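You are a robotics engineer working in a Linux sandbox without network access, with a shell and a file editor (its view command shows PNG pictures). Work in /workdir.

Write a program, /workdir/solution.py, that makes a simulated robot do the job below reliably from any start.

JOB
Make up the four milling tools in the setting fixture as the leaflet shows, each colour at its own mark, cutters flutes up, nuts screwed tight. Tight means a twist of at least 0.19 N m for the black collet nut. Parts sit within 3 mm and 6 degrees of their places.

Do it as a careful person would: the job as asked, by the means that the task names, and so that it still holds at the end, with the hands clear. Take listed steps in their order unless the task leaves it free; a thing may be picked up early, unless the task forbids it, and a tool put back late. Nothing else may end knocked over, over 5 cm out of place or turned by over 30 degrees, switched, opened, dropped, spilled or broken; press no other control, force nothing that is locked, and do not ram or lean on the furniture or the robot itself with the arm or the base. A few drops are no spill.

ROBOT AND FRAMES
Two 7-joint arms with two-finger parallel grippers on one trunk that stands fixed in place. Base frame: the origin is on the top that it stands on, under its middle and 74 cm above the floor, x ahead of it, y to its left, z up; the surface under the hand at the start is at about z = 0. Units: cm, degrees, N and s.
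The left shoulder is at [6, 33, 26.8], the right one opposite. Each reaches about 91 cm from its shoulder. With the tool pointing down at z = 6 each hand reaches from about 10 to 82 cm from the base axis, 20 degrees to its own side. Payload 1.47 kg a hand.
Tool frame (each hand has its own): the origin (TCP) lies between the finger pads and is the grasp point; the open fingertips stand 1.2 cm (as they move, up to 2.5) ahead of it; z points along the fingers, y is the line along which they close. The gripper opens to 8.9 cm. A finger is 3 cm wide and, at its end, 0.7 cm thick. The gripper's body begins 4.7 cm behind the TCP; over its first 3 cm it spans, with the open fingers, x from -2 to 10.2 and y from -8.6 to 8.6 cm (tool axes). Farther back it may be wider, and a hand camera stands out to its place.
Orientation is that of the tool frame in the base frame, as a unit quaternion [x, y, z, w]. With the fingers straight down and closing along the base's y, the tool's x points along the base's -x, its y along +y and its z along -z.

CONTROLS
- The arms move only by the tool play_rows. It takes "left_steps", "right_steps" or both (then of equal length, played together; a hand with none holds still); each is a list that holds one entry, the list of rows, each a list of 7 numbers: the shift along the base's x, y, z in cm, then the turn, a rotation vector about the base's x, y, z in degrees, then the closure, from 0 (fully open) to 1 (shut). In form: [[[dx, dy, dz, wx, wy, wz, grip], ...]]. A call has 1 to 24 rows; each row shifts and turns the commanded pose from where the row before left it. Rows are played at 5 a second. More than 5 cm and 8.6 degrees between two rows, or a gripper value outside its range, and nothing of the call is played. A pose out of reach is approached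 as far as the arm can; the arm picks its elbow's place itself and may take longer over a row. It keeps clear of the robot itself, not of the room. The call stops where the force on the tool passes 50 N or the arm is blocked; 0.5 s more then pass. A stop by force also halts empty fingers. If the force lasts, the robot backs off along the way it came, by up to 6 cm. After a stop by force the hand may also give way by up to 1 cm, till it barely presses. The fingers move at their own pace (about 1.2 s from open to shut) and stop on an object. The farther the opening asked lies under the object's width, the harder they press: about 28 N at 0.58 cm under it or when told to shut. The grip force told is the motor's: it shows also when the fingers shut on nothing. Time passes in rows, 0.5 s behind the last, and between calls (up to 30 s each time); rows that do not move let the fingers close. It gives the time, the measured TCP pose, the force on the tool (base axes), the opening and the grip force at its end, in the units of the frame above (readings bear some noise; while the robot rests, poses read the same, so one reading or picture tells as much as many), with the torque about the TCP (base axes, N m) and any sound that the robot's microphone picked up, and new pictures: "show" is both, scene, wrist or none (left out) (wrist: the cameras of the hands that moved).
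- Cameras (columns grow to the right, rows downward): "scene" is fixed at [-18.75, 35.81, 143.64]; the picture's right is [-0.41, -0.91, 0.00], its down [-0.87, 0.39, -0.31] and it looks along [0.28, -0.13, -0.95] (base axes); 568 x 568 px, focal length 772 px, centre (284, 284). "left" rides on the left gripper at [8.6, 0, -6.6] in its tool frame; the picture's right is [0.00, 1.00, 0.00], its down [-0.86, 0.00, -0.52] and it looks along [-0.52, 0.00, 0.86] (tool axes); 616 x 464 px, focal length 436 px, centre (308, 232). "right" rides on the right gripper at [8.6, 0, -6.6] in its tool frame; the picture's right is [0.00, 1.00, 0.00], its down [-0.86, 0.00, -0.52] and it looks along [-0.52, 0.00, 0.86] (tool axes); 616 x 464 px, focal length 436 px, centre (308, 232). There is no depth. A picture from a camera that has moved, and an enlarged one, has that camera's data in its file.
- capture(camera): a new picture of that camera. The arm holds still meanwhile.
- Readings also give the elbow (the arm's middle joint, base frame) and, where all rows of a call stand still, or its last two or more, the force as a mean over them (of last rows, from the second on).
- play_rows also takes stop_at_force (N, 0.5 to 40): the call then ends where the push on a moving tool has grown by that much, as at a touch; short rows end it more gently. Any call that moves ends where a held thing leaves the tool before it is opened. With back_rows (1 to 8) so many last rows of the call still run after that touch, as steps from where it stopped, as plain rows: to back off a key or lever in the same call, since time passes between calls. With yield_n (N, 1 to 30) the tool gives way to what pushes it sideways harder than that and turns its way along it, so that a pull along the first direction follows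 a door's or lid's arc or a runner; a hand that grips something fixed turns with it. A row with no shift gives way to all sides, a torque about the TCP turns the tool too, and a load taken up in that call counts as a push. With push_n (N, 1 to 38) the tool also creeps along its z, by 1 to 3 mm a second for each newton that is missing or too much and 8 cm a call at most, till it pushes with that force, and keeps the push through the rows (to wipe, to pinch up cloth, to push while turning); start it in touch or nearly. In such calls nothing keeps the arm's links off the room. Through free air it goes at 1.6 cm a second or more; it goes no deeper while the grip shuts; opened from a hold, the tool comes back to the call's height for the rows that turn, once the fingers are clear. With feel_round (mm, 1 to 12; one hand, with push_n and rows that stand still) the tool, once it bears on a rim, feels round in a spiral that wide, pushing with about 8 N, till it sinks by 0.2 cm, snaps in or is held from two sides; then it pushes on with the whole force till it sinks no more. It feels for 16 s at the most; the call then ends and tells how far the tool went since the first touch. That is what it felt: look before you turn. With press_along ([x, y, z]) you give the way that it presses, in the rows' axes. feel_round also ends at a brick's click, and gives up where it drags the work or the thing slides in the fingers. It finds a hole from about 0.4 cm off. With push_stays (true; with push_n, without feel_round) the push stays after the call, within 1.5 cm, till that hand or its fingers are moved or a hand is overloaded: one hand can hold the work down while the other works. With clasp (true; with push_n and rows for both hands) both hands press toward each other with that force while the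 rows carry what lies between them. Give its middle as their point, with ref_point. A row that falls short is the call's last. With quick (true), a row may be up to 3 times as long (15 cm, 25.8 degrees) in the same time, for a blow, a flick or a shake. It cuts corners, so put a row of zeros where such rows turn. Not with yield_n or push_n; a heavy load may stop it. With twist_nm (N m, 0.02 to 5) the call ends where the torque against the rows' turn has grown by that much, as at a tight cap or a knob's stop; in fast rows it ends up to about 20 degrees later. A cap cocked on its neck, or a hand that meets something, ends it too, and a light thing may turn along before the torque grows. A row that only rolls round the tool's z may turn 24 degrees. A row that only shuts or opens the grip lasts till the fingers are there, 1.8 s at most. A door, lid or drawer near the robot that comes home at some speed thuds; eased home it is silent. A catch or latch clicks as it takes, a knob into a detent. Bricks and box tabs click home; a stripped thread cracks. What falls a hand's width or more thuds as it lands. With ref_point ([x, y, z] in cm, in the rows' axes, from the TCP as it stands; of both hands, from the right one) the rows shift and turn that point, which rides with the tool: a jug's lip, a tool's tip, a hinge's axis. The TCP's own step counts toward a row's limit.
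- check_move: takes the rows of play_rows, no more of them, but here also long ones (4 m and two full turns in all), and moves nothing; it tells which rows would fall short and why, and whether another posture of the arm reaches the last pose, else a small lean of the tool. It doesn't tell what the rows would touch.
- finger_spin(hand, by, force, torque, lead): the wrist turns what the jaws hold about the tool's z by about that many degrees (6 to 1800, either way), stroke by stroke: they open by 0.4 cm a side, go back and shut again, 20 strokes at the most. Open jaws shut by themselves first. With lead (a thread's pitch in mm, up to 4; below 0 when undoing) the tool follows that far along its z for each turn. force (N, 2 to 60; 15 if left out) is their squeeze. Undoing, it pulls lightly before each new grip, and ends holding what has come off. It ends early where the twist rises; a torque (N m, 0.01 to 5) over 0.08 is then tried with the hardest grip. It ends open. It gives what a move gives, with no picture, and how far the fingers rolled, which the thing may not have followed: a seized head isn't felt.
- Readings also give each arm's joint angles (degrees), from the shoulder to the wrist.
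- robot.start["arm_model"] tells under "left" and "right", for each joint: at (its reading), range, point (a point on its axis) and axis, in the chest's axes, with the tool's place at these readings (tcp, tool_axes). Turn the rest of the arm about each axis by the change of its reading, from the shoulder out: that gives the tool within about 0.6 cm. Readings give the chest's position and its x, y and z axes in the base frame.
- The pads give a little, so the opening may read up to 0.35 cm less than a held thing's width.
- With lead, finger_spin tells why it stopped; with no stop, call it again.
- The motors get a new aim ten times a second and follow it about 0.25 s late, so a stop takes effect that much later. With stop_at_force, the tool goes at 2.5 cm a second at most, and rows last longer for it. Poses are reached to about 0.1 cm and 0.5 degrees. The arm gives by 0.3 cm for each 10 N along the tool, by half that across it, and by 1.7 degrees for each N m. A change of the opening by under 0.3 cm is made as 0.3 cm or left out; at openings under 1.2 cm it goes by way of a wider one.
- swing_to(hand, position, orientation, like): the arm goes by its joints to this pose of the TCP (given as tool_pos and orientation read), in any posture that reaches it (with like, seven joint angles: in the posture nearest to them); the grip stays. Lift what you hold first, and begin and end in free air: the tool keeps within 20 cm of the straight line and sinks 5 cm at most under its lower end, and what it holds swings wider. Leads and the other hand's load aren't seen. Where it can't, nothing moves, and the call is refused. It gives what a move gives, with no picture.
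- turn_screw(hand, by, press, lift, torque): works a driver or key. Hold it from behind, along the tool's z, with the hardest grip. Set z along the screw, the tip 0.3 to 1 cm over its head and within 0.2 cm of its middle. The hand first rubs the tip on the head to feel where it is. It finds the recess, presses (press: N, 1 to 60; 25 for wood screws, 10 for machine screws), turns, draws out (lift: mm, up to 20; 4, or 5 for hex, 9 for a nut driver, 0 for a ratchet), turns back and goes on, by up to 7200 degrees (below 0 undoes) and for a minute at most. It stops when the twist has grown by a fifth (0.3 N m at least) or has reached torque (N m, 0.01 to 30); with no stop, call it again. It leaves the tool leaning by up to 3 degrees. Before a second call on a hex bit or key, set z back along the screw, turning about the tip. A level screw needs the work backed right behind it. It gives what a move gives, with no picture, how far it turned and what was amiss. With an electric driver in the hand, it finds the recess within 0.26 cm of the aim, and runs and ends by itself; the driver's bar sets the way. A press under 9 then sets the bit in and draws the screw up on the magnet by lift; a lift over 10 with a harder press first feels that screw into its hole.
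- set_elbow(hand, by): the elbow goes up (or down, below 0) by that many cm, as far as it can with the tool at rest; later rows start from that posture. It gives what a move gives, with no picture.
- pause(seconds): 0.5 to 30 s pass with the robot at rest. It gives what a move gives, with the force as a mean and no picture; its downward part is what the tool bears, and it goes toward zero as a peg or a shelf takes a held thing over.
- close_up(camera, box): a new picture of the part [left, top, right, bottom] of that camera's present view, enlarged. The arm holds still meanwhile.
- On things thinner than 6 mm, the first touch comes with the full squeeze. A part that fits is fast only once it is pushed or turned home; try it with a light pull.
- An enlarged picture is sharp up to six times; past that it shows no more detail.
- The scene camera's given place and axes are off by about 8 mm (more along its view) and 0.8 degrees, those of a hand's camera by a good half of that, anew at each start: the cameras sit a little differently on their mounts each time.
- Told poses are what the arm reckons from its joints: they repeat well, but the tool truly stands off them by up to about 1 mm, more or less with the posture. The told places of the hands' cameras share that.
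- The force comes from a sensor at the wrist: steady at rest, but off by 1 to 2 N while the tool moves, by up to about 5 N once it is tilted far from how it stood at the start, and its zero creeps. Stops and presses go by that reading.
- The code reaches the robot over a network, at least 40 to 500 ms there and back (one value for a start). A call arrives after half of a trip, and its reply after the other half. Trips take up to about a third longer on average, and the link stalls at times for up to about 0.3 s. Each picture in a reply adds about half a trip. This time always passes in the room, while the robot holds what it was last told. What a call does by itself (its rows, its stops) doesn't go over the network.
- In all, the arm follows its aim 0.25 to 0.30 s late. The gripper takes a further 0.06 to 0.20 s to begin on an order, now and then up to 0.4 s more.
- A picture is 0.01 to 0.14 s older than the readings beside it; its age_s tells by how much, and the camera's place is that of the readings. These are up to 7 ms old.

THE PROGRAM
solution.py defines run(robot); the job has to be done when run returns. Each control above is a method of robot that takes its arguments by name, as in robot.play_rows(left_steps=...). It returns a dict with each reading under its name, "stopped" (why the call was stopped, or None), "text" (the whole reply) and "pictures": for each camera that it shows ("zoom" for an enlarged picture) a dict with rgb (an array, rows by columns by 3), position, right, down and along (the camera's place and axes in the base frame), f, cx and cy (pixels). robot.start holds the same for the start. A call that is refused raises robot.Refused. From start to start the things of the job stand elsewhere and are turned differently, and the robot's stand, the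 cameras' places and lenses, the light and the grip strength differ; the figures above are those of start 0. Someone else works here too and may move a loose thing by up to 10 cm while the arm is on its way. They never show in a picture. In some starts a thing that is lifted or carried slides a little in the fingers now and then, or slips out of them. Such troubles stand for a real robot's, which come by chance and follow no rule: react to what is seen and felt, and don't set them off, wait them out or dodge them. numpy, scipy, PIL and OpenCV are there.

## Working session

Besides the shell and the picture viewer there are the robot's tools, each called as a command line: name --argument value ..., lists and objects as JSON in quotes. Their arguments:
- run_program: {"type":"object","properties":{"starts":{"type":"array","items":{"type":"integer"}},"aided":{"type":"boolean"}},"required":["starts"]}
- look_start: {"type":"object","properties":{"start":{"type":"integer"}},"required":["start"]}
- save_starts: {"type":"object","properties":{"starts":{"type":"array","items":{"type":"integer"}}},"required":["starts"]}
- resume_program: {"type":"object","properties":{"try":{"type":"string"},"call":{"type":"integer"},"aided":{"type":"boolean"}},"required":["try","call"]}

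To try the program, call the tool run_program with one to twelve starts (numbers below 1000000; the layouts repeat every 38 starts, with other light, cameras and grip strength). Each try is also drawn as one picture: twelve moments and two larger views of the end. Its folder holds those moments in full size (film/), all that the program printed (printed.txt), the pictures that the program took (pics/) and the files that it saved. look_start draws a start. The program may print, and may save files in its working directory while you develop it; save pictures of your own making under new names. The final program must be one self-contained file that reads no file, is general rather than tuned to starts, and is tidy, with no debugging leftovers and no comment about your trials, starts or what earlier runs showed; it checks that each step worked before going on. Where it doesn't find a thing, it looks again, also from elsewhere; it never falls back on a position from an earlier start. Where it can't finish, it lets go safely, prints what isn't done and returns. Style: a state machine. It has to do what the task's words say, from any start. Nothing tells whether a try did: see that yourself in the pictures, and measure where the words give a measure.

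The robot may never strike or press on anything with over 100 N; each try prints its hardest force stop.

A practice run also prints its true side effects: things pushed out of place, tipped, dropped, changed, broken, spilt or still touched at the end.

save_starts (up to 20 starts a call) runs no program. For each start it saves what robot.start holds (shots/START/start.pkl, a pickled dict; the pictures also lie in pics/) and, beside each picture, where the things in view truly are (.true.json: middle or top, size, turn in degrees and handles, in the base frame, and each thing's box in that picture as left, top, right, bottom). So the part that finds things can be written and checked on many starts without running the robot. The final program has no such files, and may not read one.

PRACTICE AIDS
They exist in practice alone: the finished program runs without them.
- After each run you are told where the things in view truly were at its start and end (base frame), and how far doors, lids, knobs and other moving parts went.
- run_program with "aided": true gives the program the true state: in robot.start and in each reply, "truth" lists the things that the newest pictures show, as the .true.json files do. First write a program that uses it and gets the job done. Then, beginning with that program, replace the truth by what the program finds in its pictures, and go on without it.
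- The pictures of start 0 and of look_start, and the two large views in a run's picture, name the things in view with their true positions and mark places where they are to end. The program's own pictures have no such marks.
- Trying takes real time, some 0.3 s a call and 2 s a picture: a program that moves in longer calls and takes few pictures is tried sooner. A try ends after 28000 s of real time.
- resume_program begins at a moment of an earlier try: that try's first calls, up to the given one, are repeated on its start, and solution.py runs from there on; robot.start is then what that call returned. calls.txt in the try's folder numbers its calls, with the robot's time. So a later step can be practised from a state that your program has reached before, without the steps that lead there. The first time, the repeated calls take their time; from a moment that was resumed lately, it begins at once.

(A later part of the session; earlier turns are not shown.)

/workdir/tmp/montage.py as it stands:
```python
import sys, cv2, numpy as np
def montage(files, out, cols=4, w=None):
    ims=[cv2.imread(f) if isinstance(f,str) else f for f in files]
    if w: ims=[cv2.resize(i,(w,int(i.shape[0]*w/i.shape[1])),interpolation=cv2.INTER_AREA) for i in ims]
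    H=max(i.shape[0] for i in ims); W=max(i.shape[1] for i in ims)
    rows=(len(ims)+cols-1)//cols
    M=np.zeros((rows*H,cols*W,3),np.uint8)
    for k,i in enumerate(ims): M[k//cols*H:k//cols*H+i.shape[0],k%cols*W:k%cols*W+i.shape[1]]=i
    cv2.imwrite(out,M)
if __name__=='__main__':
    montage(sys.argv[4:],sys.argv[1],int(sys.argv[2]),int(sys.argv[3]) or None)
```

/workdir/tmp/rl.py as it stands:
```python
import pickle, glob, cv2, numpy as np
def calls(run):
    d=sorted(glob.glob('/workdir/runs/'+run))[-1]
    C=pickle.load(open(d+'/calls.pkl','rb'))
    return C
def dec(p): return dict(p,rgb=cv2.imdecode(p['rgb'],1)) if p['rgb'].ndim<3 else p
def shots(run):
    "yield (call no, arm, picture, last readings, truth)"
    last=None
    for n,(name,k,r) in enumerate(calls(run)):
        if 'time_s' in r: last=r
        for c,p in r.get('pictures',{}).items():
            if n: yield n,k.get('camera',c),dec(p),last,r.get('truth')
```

```bash
cd /workdir && cat src/60_arm* src/70_plan*
```

```text
# ---------------------------------------------------------------- the arms

HIGH = 38.0             # a height of the TCP that clears everything on the bench
TRAVEL_GAP = 2.2
BERTH = 3.0             # how much wider the way round the light leaflet is
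MOST_ROLL = 158.0
STILL = [0.0] * 6


class Link:
    """The robot and its latest readings."""

    def __init__(self, robot):
        self.robot, self.latest = robot, robot.start


class Arm:
    """One arm. Its roll is the yaw of the tool counted from the direction in which the arm reaches out."""

    def __init__(self, link, name):
        self.link, self.name, self.side = link, name, 1 if name == "left" else -1
        self.base, other_base = ARM_BASES[::self.side]
        self.shoulder = self.base + link.latest["chest position"][2] * UP
        self.posts = np.vstack([circle(self.base, 6.0, 99), circle(other_base, 11.5, 99), circle(POLE, 3.0, 99)])
        self.camera, self.opening = Camera(), FULL_OPENING
        self.fixture = None     # the fixture as this arm reckons it
        self.held = None        # the part in the fingers, in the tool frame

    def reading(self, name):
        return np.array(self.link.latest[f"{self.name}_{name}"], float)

    @property
    def pose(self):
        return Pose(self.reading("tool_pos"), Rotation.from_quat(self.reading("orientation")).as_matrix())

    @property
    def width(self):
        return float(self.reading("width"))

    @property
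    def stopped(self):
        return self.link.latest["stopped"]

    def azimuth(self, place):
        return heading(place - self.base)

    def polar(self, pose=None):
        """Radius, azimuth, height, roll and pitch of a pose; by default of the present one."""
        roll = 0.0
        if pose is None:
            joints = self.reading("joint angles")
            pose, roll = self.pose, self.side * joints[6]
        (yaw, pitch), azimuth = yaw_and_pitch(pose.axes), self.azimuth(pose.position)
        return np.array([flat_distance(pose.position, self.base), azimuth, pose.position[2],
                         roll + wrap(yaw - azimuth - roll), pitch])

    def from_polar(self, radius, azimuth, height, roll, pitch):
        return Pose(self.base + radius * direction(azimuth) + height * UP, tool_axes(azimuth + roll, pitch))

    def strain(self, pose):
        """A cost that grows toward the limits of reach and roll, and is infinite beyond them."""
        fingers = pose.axes[:, 2]
        back = pose.position - WRIST_BACK * fingers
        aside = unit(np.cross(fingers, direction(self.azimuth(back) + 90)))
        stretch = np.linalg.norm(back - WRIST_ASIDE * aside - self.shoulder)
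        spare = min(stretch - WRIST_NEAREST, WRIST_FARTHEST - stretch)
        roll = angle_between(aside, pose.axes[:, 0])
        if spare < 0 or roll > MOST_ROLL:
            return np.inf
        reach = back - self.base
        along = np.clip((POLE - self.base)[:2] @ reach[:2] / (reach[:2] @ reach[:2]), 0, 1)
        by_pole = flat_distance(self.base + along * reach, POLE)
        return max(2.0 - spare, 0) ** 2 + 1.5 * (roll / MOST_ROLL) ** 6 + max(11 - by_pole, 0) ** 2 / 2

    def cost(self, pose, opening, obstacles):
        """The strain of a pose together with a cost for each part of the hand that comes close to something."""
        strain = self.strain(pose)
        if strain == np.inf:
            return strain
        gaps = clearances(pose, hand_boxes(opening), np.vstack([obstacles, self.posts]))
        liked = np.where(np.arange(len(gaps)) < len(finger_boxes(opening)), 1.2, 3.0)
        return np.inf if gaps.min() < 0.1 else strain + 4 * (np.maximum(1 - gaps / liked, 0) ** 3).sum()

    def route(self, goal, obstacles, start=None, held=None):
        """Poses that lead up, round the shoulder and over the obstacles, and down to the goal."""
        first, last = self.polar(start), self.polar(goal)
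        boxes, routes = hand_boxes(FULL_OPENING), []
        if held:
            boxes = hand_boxes(held.shape.width) + [tuple(zip(cloud(held).min(axis=0), cloud(held).max(axis=0)))]
        radius, azimuth, height, roll, pitch = last - first
        arc = np.radians(abs(azimuth)) * max(first[0], last[0])
        count = int(max(np.linalg.norm([radius, height, arc]) / 4.2, np.hypot(azimuth + roll, pitch) / 8.2)) + 2
        for bow in (0.0, -0.12 * arc, -0.24 * arc):
            polars = np.linspace(first, last, count)
            polars[:, 0] += bow * np.sin(np.linspace(0, np.pi, count))
            way, floor = [self.from_polar(*polar) for polar in polars], min(first[2], last[2])
            for pose in way:
                while clearances(pose.no_lower_than(floor), boxes, obstacles).min() < TRAVEL_GAP:
                    floor += 0.5
            way = [pose.no_lower_than(floor) for pose in way]
            trouble = max(min(self.cost(pose, FULL_OPENING, obstacles[:0]), 50) for pose in way)
            routes.append((floor - 0.3 * bow + trouble, way[int(floor <= first[2]):count - int(floor <= last[2])]))
        return min(routes, key=lambda pair: pair[0])[1] + [goal]

    def steps(self, poses):
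        """Shift and turn from each pose to the next, beginning at the present one."""
        return [np.concatenate([b.position - a.position, turn_vector(b.axes @ a.axes.T)])
                for a, b in zip([self.pose, *poses], poses)]

    def arguments(self, rows):
        closure = 1 - self.opening / FULL_OPENING
        return {f"{self.name}_steps": [[[*map(float, row), float(closure)] for row in rows]]}

    def can_follow(self, poses):
        try:
            return "fall short" not in self.link.robot.check_move(**self.arguments(self.steps(poses)))["text"]
        except self.link.robot.Refused:
            return False

    def play(self, rows, look=False, **options):
        """Plays the rows till one is stopped. With look it gives a view from where they end."""
        rows = list(rows) + [STILL] * (2 if look else 0)
        while rows:
            now, rows = rows[:24], rows[24:]
            show = "wrist" if look and not rows else "none"
            self.link.latest = self.link.robot.play_rows(**self.arguments(now), show=show, **options)
            if self.stopped:
                return None
        if look:
            return View(self.link.latest["pictures"][self.name], self.camera, self.reading("tool_pos"), self.width)
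        return None

    def follow(self, poses, stride=4.8, **options):
        rows = []
        for step in self.steps(poses):
            count = int(max(np.linalg.norm(step[:3]) / stride, np.linalg.norm(step[3:]) / 8.5)) + 1
            rows += [step / count] * count
        return self.play(rows, **options)

    def go(self, *poses, **options):
        """Follows the poses and makes sure of the arrival, with the held part."""
        view = self.follow(poses, **options)
        reason = self.stopped
        self.check_hold()
        miss = self.steps(poses[-1:])[0]
        if reason or np.linalg.norm(miss[:3]) > 0.7 or np.linalg.norm(miss[3:]) > 3:
            raise Trouble(f"the {self.name} hand did not get there: {reason or 'out of reach'}")
        return view

    def check_hold(self):
        if self.held and self.stopped:
            self.play([STILL] * 2)
        if self.held and self.width < 0.6 * self.held.shape.width:
            part, self.held = self.held, None
            raise PartLost(f"the {part} has left the fingers")

    def grip(self, opening, look=False):
        self.opening = opening
        return self.play([STILL], look=look)

    def roll_by(self, angle, pace=23.5, **options):
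        """Turns the upright tool about its own axis; gives the angle through which it went."""
        count, before = int(abs(angle) / pace) + 1, self.polar()[3]
        self.play([[0, 0, 0, 0, 0, angle / count]] * count, **options)
        return self.polar()[3] - before

    def lift_elbow(self):
        """Lifts the elbow back over the arm when it has drifted to one side."""
        aside = (self.reading("elbow") - self.base) @ direction(self.polar()[1] + 90)
        print(" elbow", round(aside, 1))  # DEV
        if abs(aside) > 5:
            self.link.latest = self.link.robot.set_elbow(hand=self.name, by=15)
            print(" elbow", round((self.reading("elbow") - self.base) @ direction(self.polar()[1] + 90), 1))  # DEV

    def parking(self):
        return self.from_polar(38.0, 60.0 * self.side, HIGH, -30.0 * self.side, 0.0)


def vantage(target, distance, yaw, pitch=0.0):
    """The pose from which the hand's camera looks at the target."""
    axes = tool_axes(yaw, pitch)
    return Pose(target - axes @ (CAMERA_PLACE + distance * CAMERA_AXES[:, 2]), axes)


# ---------------------------------------------------------------- planning a transfer

THREAD_DEPTH, THREAD_PITCH = 0.45, 0.15
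HOVER = 1.3             # of a held part's foot over the entry


@dataclass(frozen=True, eq=False)
class Plan:
    """Which arm takes a part, and how its hand is turned where it takes it and where it fits it."""
    arm: Arm
    pitch: float
    take_yaw: float
    fit_yaw: float


def ready_opening(part):
    return part.shape.width + 2.0


def grasp_pose(part, yaw, pitch):
    """The pose in which the ends of the pads hold an upright part; pitched, they reach no lower."""
    axes, lead, slant = tool_axes(yaw, pitch), fingertip_lead(part.shape.width), np.radians(abs(pitch))
    pinch = part.at(part.shape.grip - lead + 0.8 * np.cos(slant) + 1.5 * np.sin(slant))
    return Pose(pinch - (lead - 0.8) * axes[:, 2], axes)


def rise_over(part):
    """How far the hand rises from its grasp till the fingertips are well over the part."""
    return part.shape.length - part.shape.grip + fingertip_lead(part.shape.width) + 2.8


def lift_out(part):
    """How far a part is lifted to be free of its stand or block."""
    return part.shape.rack - part.shape.stored + 1.5


def seat(fixture, part, colour):
    """The part as it lies when it has been put in at that colour's station; a nut then rests on the thread."""
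    hole = fixture.hole(colour)
    height = part.shape.seated - PLATE_TOP + (THREAD_DEPTH if part.kind == "nut" else 0.0)
    return upright(part.kind, part.colour, hole, hole[2] + height)


def plunge(seated):
    """How far the hand goes down from hovering to seating."""
    return seated.shape.entry + HOVER - seated.foot[2]


def plans(arms, bench, part, colour, busy):
    """The ways to take the part to its station, the best first."""
    obstacles, opening = bench.obstacles(but=(part, *bench.stack(colour))), ready_opening(part)
    yaws = np.arange(0.0, 360.0, 15.0)
    take_yaws = yaws + (heading(part.slot) if part.kind == "holder" else 0.0)
    fit_yaws = yaws + bench.fixture.yaw + 90
    found = []
    for pitch in (0, -10, 10, -20, 20, -30, 30, 40):
        if len(found) > 5 and sorted(cost for cost, _ in found)[5] < 0.1 * abs(pitch):
            break
        for arm in arms:
            def costs(placed, angles, rise):
                poses = [grasp_pose(placed, yaw, pitch) for yaw in angles]
                return (np.array([arm.cost(pose, opening, obstacles) + arm.strain(pose.raised(rise)) / 2 for pose in poses]),
                        wrap(angles - arm.azimuth(placed.foot)))

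            seated = seat(arm.fixture, part, colour)
            take, take_rolls = costs(part, take_yaws, max(rise_over(part), lift_out(part)))
            if take.min() == np.inf:
                continue
            fit, fit_rolls = costs(seated, fit_yaws, plunge(seated) + 2)
            fit += 0.8 * np.maximum(np.cos(np.radians(fit_yaws - bench.fixture.yaw)), 0)     # the mark would lie behind it
            total = take[:, None] + fit + abs(take_rolls[:, None] - fit_rolls) / 300 + 0.1 * abs(pitch) + (arm is not busy)
            if part.kind == "holder":
                total += np.where((yaws[:, None] - yaws) % 180 == 0, abs(wrap(yaws, 180)) / 60, np.inf)
            for row in np.argsort(total.min(axis=1))[:4]:
                if total[row].min() < np.inf:
                    found.append((total[row].min(), Plan(arm, pitch, take_yaws[row], fit_yaws[total[row].argmin()])))
    return [plan for _, plan in sorted(found, key=lambda pair: pair[0])]


def thinned(poses):
    return [poses[i] for i in sorted({*np.linspace(0, max(len(poses) - 2, 0), 9).astype(int), len(poses) - 1})]


def rehearsal(plan, bench, part, colour):
    """A few poses along the whole way of the plan, for the robot to check."""
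    arm, seated = plan.arm, seat(plan.arm.fixture, part, colour)
    take, fit = grasp_pose(part, plan.take_yaw, plan.pitch), grasp_pose(seated, plan.fit_yaw, plan.pitch)
    there = arm.route(take.raised(rise_over(part)), bench.obstacles(berth=BERTH))
    across = arm.route(fit.raised(plunge(seated)), bench.obstacles((part,), BERTH), take, take.to_tool(part))
    return [*thinned(there), take, *thinned(across), fit]


def bring(pose, held, goal):
    """The pose next to the given one in which the held part lies as the goal does."""
    part = pose.to_base(held)
    rotation = turn_onto(part.axis, goal.axis)
    if goal.slot is not None:
        rotation = turn(UP * wrap(heading(goal.slot) - heading(rotation @ part.slot), 180)) @ rotation
    return pose.moved(goal.foot - part.foot, rotation, part.foot)


def free_sweep(arm, bench, colour):
    """The cost and the widest range of roll in which this arm can turn the nut of that station."""
    nut = seat(arm.fixture, bench.fitted["nut", colour], colour)
    obstacles, rolls = bench.obstacles(but=bench.stack(colour)), np.arange(-140.0, 141.0, 10.0)
    poses = [grasp_pose(nut, arm.azimuth(nut.foot) + roll, 0.0).raised(-THREAD_DEPTH) for roll in rolls]
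    boxes, tall = hand_boxes(nut.shape.width + 1), np.vstack([arm.posts, *bench.furniture()])
    free = [clearances(pose, boxes, obstacles).min() > 0.4 and clearances(pose, boxes, tall).min() > 2.5 for pose in poses]
    spans = [(low, high) for low, high in combinations(range(len(rolls)), 2) if all(free[low:high + 1])]
    low, high = max(spans, key=lambda span: span[1] - span[0], default=(0, 0))
    middle = poses[(low + high) // 2]
    cost = arm.strain(middle) + arm.strain(middle.raised(8.0)) + (30 / (high - low) if high - low > 5 else np.inf)
    return cost, rolls[low], rolls[high]
```

```bash
cd /workdir && cat src/80_job*; cat tmp/build.sh tmp/dev.py tmp/ed.py tmp/lg.sh
```

```text
# ---------------------------------------------------------------- the state machine

TIGHT = 0.28            # the twist that a nut has to bear; the job asks for 0.19
MOST_TROUBLES = 3       # with one part


class State(Enum):
    SURVEY = auto()
    CHOOSE = auto()
    SEARCH = auto()
    APPROACH = auto()
    GRASP = auto()
    CARRY = auto()
    INSERT = auto()
    RELEASE = auto()
    SCREW = auto()
    RECOVER = auto()
    FINISH = auto()
    DONE = auto()


class Job:
    """Each state is the method of that name; it gives the next state."""

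    def __init__(self, robot):
        link = Link(robot)
        self.arms = [Arm(link, "left"), Arm(link, "right")]
        self.arm = self.arms[0]         # the one at work; the other is parked
        self.bench = Bench()
        self.tight, self.troubles = set(), {}
        self.kind = self.colour = None  # the step at hand
        self.part = self.plan = self.view = self.last_seen = None

    # ------------------------------------------------------------ moving and looking

    def travel(self, goal, **options):
        return self.arm.go(*self.arm.route(goal, self.bench.obstacles(berth=BERTH), held=self.arm.held), **options)

    def use(self, arm):
        if arm is not self.arm:
            self.travel(self.arm.parking())
            self.arm = arm

    def look_around(self, target, distance, rolls, pitch=0.0):
        """Views of the target from those sides that the arm at work can get to."""
        arm, views = self.arm, []
        arm.opening = FULL_OPENING
        for roll in sorted(rolls, reverse=bool(arm.polar()[3] > 0)):
            pose = vantage(target, distance, arm.azimuth(target) + roll, pitch)
            if arm.cost(pose, FULL_OPENING, self.bench.obstacles()) < 2:
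                way = arm.route(pose, self.bench.obstacles(berth=BERTH))
                if arm.can_follow(thinned(way)):
                    with suppress(Trouble):
                        views.append(arm.go(*way, look=True))
        return views

    def find_fixture(self):
        for x, y in product((33.0, 48.0), (0.0, 25.0, -15.0)):
            fixture, _ = find_marks(self.travel(Pose(np.array([x, y, HIGH]), tool_axes(0.0, 12.0)), look=True))
            if fixture:
                return fixture
        raise Trouble("the fixture was not found")

    def calibrate_arm(self, views):
        arm, fixture = self.arm, self.bench.fixture
        for distance in (21.0, 26.0):
            views = views + self.look_around(fixture.origin, distance, (-110, 0, 110))
            arm.fixture, share = calibrate(arm.camera, views, fixture)
            print(" calibration", arm.name, arm.fixture, share, arm.camera.mount.round(2), arm.camera.gains.round(2))  # DEV
            if share > 0.5:
                return
        raise Trouble(f"the {arm.name} camera does not show the fixture clearly")

    def locate(self, views, reach):
        """Takes the true place of the part at hand from close views."""
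        part, floor = self.part, self.part.shape.rack
        guess, alike = best_shift(views, part, level_shifts(reach), floor=floor)
        if alike < 0.33:
            self.bench.loose.remove(part)
            raise PartLost(f"the {part} is no longer where it was")
        found, _ = fit_part(views, guess, (0.5, 0.5, 0.04, 0.3, 0.3, 0.01), floor=floor)
        print(" locate", part, round(alike, 2), (found.foot - part.foot).round(2), round(found.tilt, 1))  # DEV
        self.part = self.bench.update(part, find_slot(views, found) if part.kind == "holder" else found)

    def check_slide(self, view):
        """Takes account of how far the held part has slid in the fingers."""
        part = view.pose.to_base(self.arm.held)
        slid, alike = best_shift([view], part, np.outer(np.arange(-2.0, 0.5, 0.04), UP))
        print(" slide", part, round(alike, 2), round(slid.foot[2] - part.foot[2], 2))  # DEV
        if alike > 0.33 and abs(slid.foot[2] - part.foot[2]) > 0.14:
            self.arm.held = view.pose.to_tool(slid)

    def goal(self):
        goal = seat(self.arm.fixture, self.part, self.colour)
        return replace(goal, slot=direction(self.arm.fixture.yaw + 90)) if self.kind == "holder" else goal

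    def candidates(self):
        return [part for part in self.bench.loose if part.kind == self.kind and part.colour in (self.colour, "black")]

    # ------------------------------------------------------------ the states

    def survey(self):
        """Finds fixture, leaflet and parts, and calibrates both cameras."""
        for self.arm in sorted(self.arms, key=lambda arm: -arm.side * arm.pose.position[1]):
            self.arm.go(self.arm.pose.no_lower_than(HIGH))
            self.travel(self.arm.parking())
        bench, views, far = self.bench, [], {}
        bench.fixture = self.find_fixture()
        for arm in self.arms:
            self.use(arm)
            far[arm] = [self.travel(vantage(bench.fixture.origin, 40.0, 0.0, 10.0), look=True)]
            side = np.array([34.0, bench.fixture.origin[1] + 35.0 * arm.side, 0.0])
            views += far[arm] + self.look_around(side, 48.0, (-120, -40, 40, 120))
        bench.leaflet, _ = find_leaflet(views, bench.fixture)
        for arm in reversed(self.arms):
            self.use(arm)
            self.calibrate_arm(far[arm])
        for view in views:
            view.refresh()
        bench.fixture = self.arm.fixture
        bench.leaflet, _ = find_leaflet(views, bench.fixture)
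        for kind in KINDS:
            bench.take_stock(views, kind)
        return State.CHOOSE

    def choose(self):
        """Takes up the next step of the leaflet that is still open."""
        fitted = self.bench.fitted
        for self.kind, self.colour in product(KINDS, COLOURS):
            step = self.kind, self.colour
            if self.troubles.get(step, 0) >= MOST_TROUBLES or len(self.bench.stack(self.colour)) < KINDS.index(self.kind):
                continue
            if step not in fitted:
                return State.APPROACH if self.candidates() else State.SEARCH
            if self.kind == "nut" and self.colour not in self.tight:
                return State.SCREW
        return State.FINISH

    def search(self):
        """Looks for the part, first where it was last and then all over the bench."""
        spots = [np.array([x, self.bench.fixture.origin[1] + y, 0.0]) for x in (22, 46) for y in (-45, -20, 20, 45)]
        if self.last_seen is not None:
            spots = sorted([self.last_seen * [1, 1, 0], *spots], key=lambda spot: flat_distance(spot, self.last_seen))
        for spot in spots:
            self.use(min(self.arms, key=lambda arm: abs(flat_distance(spot, arm.base) - 36) - 10 * (arm is self.arm)))
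            self.bench.take_stock(self.look_around(spot, 40.0, (-80, 0, 80)), self.kind)
            if self.candidates():
                return State.APPROACH
        self.troubles[self.kind, self.colour] = MOST_TROUBLES
        raise Trouble("the part is nowhere to be seen")

    def approach(self):
        """Plans the transfer, goes over the part and looks at it."""
        hole = self.bench.fixture.hole(self.colour)
        self.part = min(self.candidates(), key=lambda part: flat_distance(part.foot, hole))
        self.last_seen = self.part.middle
        for self.plan in plans(self.arms, self.bench, self.part, self.colour, self.arm)[:30]:
            self.use(self.plan.arm)
            self.arm.lift_elbow()
            if self.arm.can_follow(rehearsal(self.plan, self.bench, self.part, self.colour)):
                break
        else:
            raise Trouble(f"no hand can take the {self.part} to its place")
        print(" plan", self.part, self.part.foot.round(2), self.arm.name, self.plan.pitch, self.plan.take_yaw, self.plan.fit_yaw)  # DEV
        self.arm.opening = ready_opening(self.part)
        over = grasp_pose(self.part, self.plan.take_yaw, self.plan.pitch).raised(rise_over(self.part))
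        self.view = self.travel(over, look=True)
        self.locate([self.view], 2.0)
        return State.GRASP

    def grasp(self):
        arm, plan = self.arm, self.plan
        pose = grasp_pose(self.part, plan.take_yaw, plan.pitch)
        arm.go(pose.raised(rise_over(self.part) - 2.0))
        self.locate([self.view, arm.go(pose, stride=0.5, stop_at_force=8, look=True)], 0.5)
        arm.go(grasp_pose(self.part, plan.take_yaw, plan.pitch))
        self.view = arm.grip(0.0, look=True)
        if self.view is None or abs(arm.width - self.part.shape.width) > 0.35:
            raise Trouble(f"the fingers did not close on the {self.part}")
        arm.held = self.view.pose.to_tool(self.part)
        self.bench.loose.remove(self.part)
        arm.go(arm.pose.raised(lift_out(self.part)), stride=1.2)
        return State.CARRY

    def carry(self):
        goal = self.goal()
        pose = bring(grasp_pose(goal, self.plan.fit_yaw, self.plan.pitch), self.arm.held, goal)
        self.check_slide(self.travel(pose.raised(plunge(goal)), look=True))
        return State.INSERT

    def insert(self):
        arm, goal = self.arm, self.goal()

        def lower(height):
            arm.follow([bring(arm.pose, arm.held, goal).raised(height)], stride=0.4, stop_at_force=6)
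            return proud()

        def proud():
            arm.check_hold()
            return arm.pose.to_base(arm.held).foot[2] - goal.foot[2]

        lower(plunge(goal) - HOVER + 0.6)
        lower(plunge(goal) - HOVER + 0.3)
        lower(-0.3)
        self.check_slide(arm.play([], look=True))
        if proud() > 0.25 and lower(-0.3) > 0.25:
            arm.play([STILL] * 3, push_n=6, feel_round=4, press_along=[0, 0, -1])
            lower(-0.3)
        print(" proud", proud())  # DEV
        if proud() > 0.25:
            raise Trouble(f"the {self.part} does not go home")
        return State.RELEASE

    def release(self):
        arm, goal = self.arm, self.goal()
        arm.held = None
        arm.grip(ready_opening(goal))
        self.bench.fitted[self.kind, self.colour] = goal
        top = max(part.at(part.shape.length)[2] for part in self.bench.stack(self.colour))
        self.view = arm.go(arm.pose.no_lower_than(top + 5.5), stride=2.0, look=True)
        return State.CHOOSE

    def screw(self):
        """Turns the nut on, stroke by stroke, till it bears the twist."""
        sweeps = {arm: free_sweep(arm, self.bench, self.colour) for arm in self.arms}
        self.use(min(self.arms, key=lambda arm: sweeps[arm][0] + (arm is not self.arm)))
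        arm, (_, low, high) = self.arm, sweeps[self.arm]
        nut, turned = seat(arm.fixture, self.bench.fitted["nut", self.colour], self.colour), 0.0

        def on_nut(roll):
            sunk = min(turned / 360 * THREAD_PITCH, THREAD_DEPTH)
            return grasp_pose(nut, arm.azimuth(nut.foot) + roll, 0.0).raised(-sunk)

        def take_hold(roll):
            """Grips the nut anew at that roll; gives the twist that the wrist reads unloaded."""
            arm.grip(nut.shape.width + 1.0)
            arm.roll_by(roll - arm.polar()[3])
            arm.go(on_nut(roll))
            zero = arm.reading("ft_torque")[2]
            arm.grip(0.0)
            if abs(arm.width - nut.shape.width) > 0.35:
                raise Trouble("the fingers did not close on the nut")
            return zero

        def pull_tight():
            zero = take_hold(max(arm.polar()[3], low + 60))
            arm.roll_by(-36, pace=3.0, twist_nm=TIGHT, push_n=3)
            for _ in range(6):
                arm.roll_by(-4, pace=3.0)
                if arm.reading("ft_torque")[2] - zero >= TIGHT:
                    return True
            return False

        arm.opening = ready_opening(nut)
        self.travel(on_nut(high).raised(8.0))
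        arm.go(on_nut(high), stride=0.5, stop_at_force=8)
        while True:
            take_hold(high)
            turned += max(-arm.roll_by(low - high, push_n=3, twist_nm=0.15), 200 if arm.stopped else 50)
            if arm.stopped and pull_tight():
                break
            if turned > 1800:
                raise Trouble("the nut turns without getting tight")
        print(" tight", round(turned), arm.reading("ft_torque")[2])  # DEV
        arm.grip(ready_opening(nut), look=True)
        self.view = arm.go(arm.pose.raised(9.0), stride=2.0, look=True)
        self.tight.add(self.colour)
        return State.CHOOSE

    def recover(self):
        """Frees the hand after a step that went wrong."""
        arm = self.arm
        self.last_seen = arm.pose.position
        if arm.held:
            home = bring(grasp_pose(self.part, self.plan.take_yaw, self.plan.pitch), arm.held, replace(self.part, slot=None))
            self.travel(home.raised(lift_out(self.part)))
            arm.follow([home], stride=0.4, stop_at_force=6)
            arm.held = None
            self.bench.loose.append(self.part)
        arm.grip(min(arm.width + 2.0, FULL_OPENING), look=True)
        arm.follow([arm.pose.no_lower_than(24.0)], stride=2.0)
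        return State.CHOOSE

    def finish(self):
        self.travel(self.arm.parking())
        return State.DONE

    def after(self, state, trouble):
        """The state that follows on a trouble."""
        print(f"{state.name.lower()}, {self.colour} {self.kind}: {trouble}")
        step = self.kind, self.colour
        self.troubles[step] = self.troubles.get(step, 0) + 1
        if state is State.FINISH:
            return State.DONE
        if state is State.SURVEY or self.troubles[step] > MOST_TROUBLES + 2:
            return State.FINISH
        return State.RECOVER

    def report(self):
        undone = [f"{colour} {kind} not fitted" for kind, colour in product(KINDS, COLOURS)
                  if (kind, colour) not in self.bench.fitted]
        undone += [f"{colour} nut not tight" for colour in COLOURS if colour not in self.tight]
        print("Not done: " + ", ".join(undone) if undone else "All four tools are made up.")


def run(robot):
    job, state = Job(robot), State.SURVEY
    while state is not State.DONE:
        try:
            print(" STATE", state.name, job.kind, job.colour)  # DEV
            state = getattr(job, state.name.lower())()
        except (Trouble, robot.Refused) as trouble:
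            state = job.after(state, trouble)
    job.report()
#!/bin/bash
# build.sh final | dev [extra patch files]
cd /workdir
if [ "$1" = final ]; then cat src/*.py | grep -v '# DEV$' > solution.py
else shift; cat src/*.py tmp/dev.py "$@" > solution.py; fi
python3 -m py_compile solution.py && wc -l solution.py; rm -rf __pycache__


# ---------------------------------------------------------------- DEV HARNESS
import pickle as _pickle, time as _time, builtins as _b, traceback as _tb
_LOG=open('log.txt','w')
def print(*a):
    _b.print(*a,file=_LOG,flush=True)
_T0=[_time.time(),1400]
class _Spy:
    def __init__(s,r):
        s._r=r; s.Refused=r.Refused; s.start=r.start; s.calls=[]; s.truth={}; s._keep('start',{},r.start)
    def _keep(s,name,k,r):
        q=dict(r)
        q['pictures']={c:dict(p,rgb=cv2.imencode('.png',p['rgb'],[cv2.IMWRITE_PNG_COMPRESSION,1])[1]) for c,p in r.get('pictures',{}).items()}
        s.calls.append((name,k,q))
        if r.get('pictures'): s.truth=r.get('truth')
        j=globals().get('_JOB')
        if j:
            tp=lambda p:p and (p.kind,p.colour,p.foot,p.axis,p.slot)
            q['ctx']=dict(state=[f.name for f in _tb.extract_stack() if f.name.upper() in State.__members__ or f.name in('calibrate_arm','find_fixture')],kind=j.kind,colour=j.colour,arm=j.arm.name,part=tp(j.part),held=tp(j.arm.held),fitted={k:tp(p) for k,p in j.bench.fitted.items()},loose=[tp(p) for p in j.bench.loose])
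    def __getattr__(s,name):
        def f(**k):
            if _time.time()-_T0[0]>_T0[1]: raise RuntimeError('DEV watchdog')
            try: r=getattr(s._r,name)(**k)
            except s.Refused as e:
                s.calls.append((name,k,{'refused':str(e)})); print('  #%d REFUSED'%(len(s.calls)-1),name,e); raise
            s._keep(name,k,r); n=len(s.calls)-1
            g=lambda v:','.join('%g'%x for x in v)
            h=k.get('hand') or ('left' if 'left_steps' in k else 'right')
            if 'time_s' in r:
                ex=[l[:160] for l in r['text'].split('\n') if not l.startswith(('left_','right_','chest','time_s','head pan')) and 'allow' not in l and 'so far' not in l]
                print('  #%d'%n,name if name!='play_rows' else len(k[h+'_steps'][0]),h[0],r['time_s'],g(r[h+'_tool_pos']),'yp %.1f,%.1f'%yaw_and_pitch(Rotation.from_quat(r[h+'_orientation']).as_matrix()),'F',g(r[h+'_force']),'Tz',r[h+'_ft_torque'][2],'w',r[h+'_width'],r[h+'_gripper_force'],'j',g(np.round(r[h+'_joint angles'])),*ex)
            else: print('  #%d'%n,name,k.get('camera',''),r['text'][:200] if name=='check_move' else '')
            return r
        return f
_init=Job.__init__
def _init2(s,r): _init(s,r); globals()['_JOB']=s
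Job.__init__=_init2
_after=Job.after
def _after2(s,state,trouble):
    r=_after(s,state,trouble)
    if 'truth' in _SPY.start:
        for t in _SPY.capture(camera='scene').get('truth',[]):
            if s.kind and t['name'].endswith(s.kind) and t['name'].split()[0] in (s.colour,'black'): print(' truth',t['name'],t['centre'],t['yaw'],t['tilt'])
    return r
Job.after=_after2
_run=run
def run(robot):
    spy=_Spy(robot); t0=_T0[0]=_time.time(); c0=_time.process_time()
    globals()['_SPY']=spy
    try: _run(spy)
    except BaseException:
        print(_tb.format_exc()); raise
    finally:
        fr=lambda f:f and (f.origin,f.yaw)
        spy.calls[0][2]['cal']=dict({a.name:(a.camera.mount,a.camera.gains,fr(a.fixture)) for a in _JOB.arms},leaflet=fr(_JOB.bench.leaflet))
        _pickle.dump(spy.calls,open('calls.pkl','wb')); print('REAL %.0f CPU %.0f'%(_time.time()-t0,_time.process_time()-c0))
        for l in [l for l in open('log.txt') if not l.startswith(' ')][-6:]: _b.print(l[:160],end='')
def sub(name,*pairs):
    import glob
    f=glob.glob('/workdir/src/%s*'%name)[0]; s=open(f).read()
    for a,b in zip(pairs[::2],pairs[1::2]):
        assert s.count(a)==1,(name,s.count(a),a[:80])
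        s=s.replace(a,b)
    open(f,'w').write(s)
def between(name,start,end,new):
    import glob
    f=glob.glob('/workdir/src/%s*'%name)[0]; s=open(f).read()
    assert s.count(start)==1,(start,s.count(start))
    i=s.index(start); j=s.index(end,i) if end else len(s)
    open(f,'w').write(s[:i]+new+s[j:])
#!/bin/bash
# lg.sh run from-pattern nth count
f=$(ls -d /workdir/runs/$1 | tail -1)/log.txt
n=$(grep -n "$2" $f | sed -n "${3:-1}p" | cut -d: -f1)
sed -n "$((n-${5:-0})),$((n+${4:-30}))p" $f | sed 's/stopped in row \([0-9]*\) ([a-z]* hand): the force on the tool changed by as much.*/FORCE@\1/; s/stopped in row \([0-9]*\) ([a-z]* hand): the torque grew.*/TWIST@\1/' | sed "s# head pan, tilt: [[][-0-9., ]*[]]##" | if [ -z "$J" ]; then sed 's/ j [-0-9,]*//'; else cat; fi | cut -c1-${W:-260}
```

```bash
cd /workdir && sed -n 62,135p src/30_vision*; cat tmp/lib.py tmp/drops.py tmp/lay.py; ls runs | tail -30; ls tmp
```

```text
        points = points[(points - self.eye) @ self.axes[:, 2] > 2.0]
        if len(points):
            pixels = np.round((self.project(points) - 0.5) * 16).astype(np.int32)
            cv2.fillConvexPoly(canvas, cv2.convexHull(pixels), value, shift=4)

    def smooth(self):
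        return cv2.GaussianBlur(self.rgb.astype(np.float32) * self.camera.gains, (0, 0), 0.8)

    @cached_property
    def grain(self):
        """The edges' normals as cosine and sine of the double angle, fading where there is no edge."""
        dx, dy = (cv2.Sobel(self.smooth(), cv2.CV_32F, *order, scale=1 / 8) for order in ((1, 0), (0, 1)))
        xx, xy, yy = (np.mean(term, axis=2) for term in (dx * dx, dx * dy, dy * dy))
        return np.dstack([xx - yy, 2 * xy]) / (xx + yy + 6.0)[..., None]

    def mask(self, name):
        """Where the picture shows a paint, 'black', 'pale' or 'brown', or is 'free' of the fingers."""
        if not self._masks:
            hue, saturation, value = cv2.split(cv2.cvtColor(self.smooth() / 255, cv2.COLOR_RGB2HSV))
            fingers = self.blank()
            for box in finger_boxes(self.opening):
                self.fill(fingers, self.pose.position + box_points(*box) @ self.pose.axes.T, 1)
            free = cv2.dilate(fingers, np.ones((7, 7))) == 0
            masks = {colour: (abs(wrap(hue - middle)) < spread) & (saturation > least) & (value * saturation > 0.04)
                     for colour, (middle, spread, least) in PAINTS.items()}
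            masks["yellow"] &= (hue > 37.5) | (saturation > 0.74)
            brown = (abs(hue - 28) < 14) & (saturation > 0.3) & ~masks["yellow"]
            light = np.median(value[brown & free] if (brown & free).mean() > 0.05 else value[free])
            masks["black"] = (value < 0.4 * light) | ((value < 0.8 * light) & (saturation < 0.24))
            masks["pale"] = (value > light) & (saturation < 0.27)
            masks.update(brown=brown, free=free)
            self._masks = {key: (mask & free).astype(np.uint8) for key, mask in masks.items()}
        return self._masks[name]

    def without(self, bodies):
        """This view, blind to where it shows the given clouds of points."""
        blinded, rest = copy(self), self.mask("free").copy()
        for points in bodies:
            self.fill(rest, points, 0)
        blinded._masks = {name: mask & rest for name, mask in self._masks.items()}
        return blinded

    def read(self, name, points):
        """The named mask at points in space; 0 outside the picture."""
        return pick(self.mask(name), self.project(points))

    def blobs(self, name, least=6, bridge=3):
        """Centre and area of each patch of the named mask."""
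        mask = cv2.morphologyEx(self.mask(name), cv2.MORPH_CLOSE, np.ones((bridge, bridge)))
        _, _, stats, centres = cv2.connectedComponentsWithStats(mask)
        return [(centre + 0.5, area) for centre, area in zip(centres[1:], stats[1:, 4]) if area >= least]


def pick(image, pixels):
    column, row = np.floor(pixels[..., 0]).astype(int), np.floor(pixels[..., 1]).astype(int)
    inside = (column >= 0) & (column < image.shape[1]) & (row >= 0) & (row < image.shape[0])
    return image[row * inside, column * inside] * inside.astype(float)


def sample(image, pixels):
    maps = np.clip(pixels - 0.5, -9, 9999).astype(np.float32)
    return cv2.remap(image, maps[..., 0], maps[..., 1], cv2.INTER_CUBIC, borderMode=cv2.BORDER_REPLICATE)


class Edges:
    """The edges that a view shows near the points of a model.

    drawn is the model's paint as the view should show it and seen is the paint that it does show.
    Where the model's paint ends, only an edge at which the seen paint ends likewise is taken.
    """

    def __init__(self, view, points, tangents, drawn, seen, reach):
        pixels, normals = view.project_edge(points, tangents)
        offsets = np.arange(-reach - 3, reach + 3.01, 0.5)
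import glob as _g
for _f in sorted(_g.glob('/workdir/src/*.py')): exec(compile(open(_f).read(),_f,'exec'))
from rl import *
from montage import montage
import time
np.set_printoptions(suppress=True,linewidth=170,precision=2)
def tpart(t):
    n=t['name'].split(); k=n[-1]; c=n[0]
    if k not in KINDS: return None
    p=upright(k,c,t['centre'],t['centre'][2]-shape_of(k,c).length/2)
    return replace(p,slot=direction(float(t['yaw'])))
def overlay(v,parts,scale=1,crop=None):
    im=cv2.resize(v.rgb[...,::-1],None,fx=scale,fy=scale,interpolation=cv2.INTER_CUBIC)
    for p in parts:
        for q in v.project(p.outline(v.eye)[0] if isinstance(p,Part) else p)*scale-.5: cv2.circle(im,tuple(np.round(np.clip(q,-999,9999)*8).astype(int)),5,(255,0,255),-1,cv2.LINE_AA,3)
    if crop: im=cv2.getRectSubPix(im,(crop,crop),tuple(float(a) for a in v.project(parts[0].middle)*scale))
    return im
def P(t): return t and Part(*t)
def views(run):
    "list of dict(n,name,view,ctx,truth parts,r)"
    C=calls(run); cal=C[0][2]['cal']; cams={}; out=[]
    for a in ('left','right'):
        cams[a]=Camera(); cams[a].mount,cams[a].gains=cal[a][:2]
    for n,(name,k,r) in enumerate(C):
        for c,p in r.get('pictures',{}).items():
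            if n and c in cams and 'time_s' in r:
                x=dict(r['ctx'],n=n,r=r,cam=c,run=run,fixture=cal[c][2] and Fixture(*cal[c][2]),leaflet=cal['leaflet'] and Frame(*cal['leaflet']))
                x['view']=View(dec(p),cams[c],np.array(r[c+'_tool_pos']),r[c+'_width'])
                x['state']=x['state'][-1] if x['state'] else ''
                x['part']=P(x['part']); x['held']=P(x['held']); x['fitted']={k:P(v) for k,v in x['fitted'].items()}; x['loose']=[P(v) for v in x['loose']]
                x['truth']=[p for p in map(tpart,r.get('truth') or []) if p]
                out.append(x)
    return out
def crop(v,point,half,size=240,mask=None,parts=(),text=''):
    c=v.project(point); h=half*v.scale_at(point); k=size/(2*h)
    M=np.array([[k,0,size/2-k*(c[0]-.5)-.5],[0,k,size/2-k*(c[1]-.5)-.5]])
    im=cv2.warpAffine(np.ascontiguousarray(v.rgb[...,::-1]),M,(size,size),flags=cv2.INTER_CUBIC)
    if mask:
        m=cv2.warpAffine(v.mask(mask),M,(size,size),flags=cv2.INTER_NEAREST)
        cv2.drawContours(im,cv2.findContours(m,cv2.RETR_LIST,cv2.CHAIN_APPROX_NONE)[0],-1,(255,255,0),1)
    for p in parts:
        for q in (v.project(p.outline(v.eye)[0])-c)*k+size/2-.5: cv2.circle(im,tuple(np.round(np.clip(q,-999,9999)*8).astype(int)),4,(255,0,255),-1,cv2.LINE_AA,3)
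    cv2.putText(im,text,(2,12),0,.42,(0,0,0),3); cv2.putText(im,text,(2,12),0,.42,(255,255,255),1)
    return im
from lib import *
def drops(pattern='016*'):
    for run in sorted(glob.glob('/workdir/runs/'+pattern)):
        run=run.split('/')[-1]; V=views(run); n=0; start=0
        for l in open('/workdir/runs/%s/log.txt'%run):
            if l.startswith('  #'): n=int(l.split()[0][1:])
            if l.startswith(' STATE CARRY'): start=n
            if l.startswith(' DROP') and 'UNSEEN' not in l:
                w=l.split(); c=np.array(eval(l.split('->')[1].split('tilt')[0])); tilt=float(l.split('tilt')[1].split()[0])
                X=[x for x in V if start<x['n']<=n]
                close=[x['view'] for x in X if abs(np.linalg.norm(x['view'].eye-c)-26)<2.5 and np.linalg.norm(x['view'].project(c)-x['view'].centre)<40]
                far=[x['view'] for x in X if x['view'] not in close]
                if X: yield dict(run=run[-3:],kind=w[2],colour='black' if w[2]=='nut' else w[1],station=w[1],centre=c,tilt=tilt,close=close,far=far,x=X[-1],V=V)
if __name__=='__main__':
    ims=[]
    for i,d in enumerate(drops()):
        print(d['run'],d['kind'][:3],len(d['far']),len(d['close']),end='; ')
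        if d['close'] and d['tilt']>0: ims.append(crop(d['close'][i%len(d['close'])],d['centre'],{'holder':7.5,'cutter':5.5}.get(d['kind'],3.5),190,None,[],'%s %s'%(d['run'],d['tilt'])))
    montage(ims[:42],'m.jpg',7)
import json,glob,numpy as np,pickle
def things(s):
    T={}
    for f in glob.glob('/workdir/shots/%d/pics/*.true.json'%s):
        for t in json.load(open(f))['things']: T[t['name']+str(np.round(t['centre']))]=t
    return list(T.values())
if __name__=='__main__':
    L=pickle.load(open('labels.pkl','rb'))
    print(type(L), list(L.items())[:1] if isinstance(L,dict) else L[:1])
    names=set()
    for s in range(38):
        T=things(s); names|={t['name'] for t in T}
        f=lambda n:' '.join('%.0f,%.0f'%tuple(t['centre'][:2])+('/%.0f'%t['yaw'] if 'nut' not in n else '') for t in T if t['name'].endswith(n))
        print(s,'| L',f('leaflet'),'| S',f('stand'),'| Co',f('collet block'),'| Cu',f('cutter block'),'| N',f('nut'))
    print(names)
010_start0
010_start10
010_start25
010_start30
011_start0
011_start10
012_start0
012_start10
013_start101
013_start102
013_start103
013_start104
015_start105
015_start106
015_start107
015_start108
015_start109
015_start110
015_start111
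015_start112
015_start113
015_start115
015_start116
015_start117
016_start118
016_start119
016_start120
016_start121
016_start122
016_start124
ba0.py
build.sh
c6.py
cal0.npy
dev.py
drops.py
ed.py
f0.txt
f1.py
f1.txt
hs.py
labels.pkl
last.sh
lay.py
lg.sh
lib.py
lib0.py
m.jpg
m.png
m2.jpg
montage.py
p_drops.py
p_survey.py
poses0.pkl
poses1.pkl
prof.py
rl.py
s1.py
s2.py
s3.py
s4.py
s5.py
s6.py
s7.py
s8.py
s9.py
show.py
t1.py
t2.py
t3.py
u.py
v0.py
```

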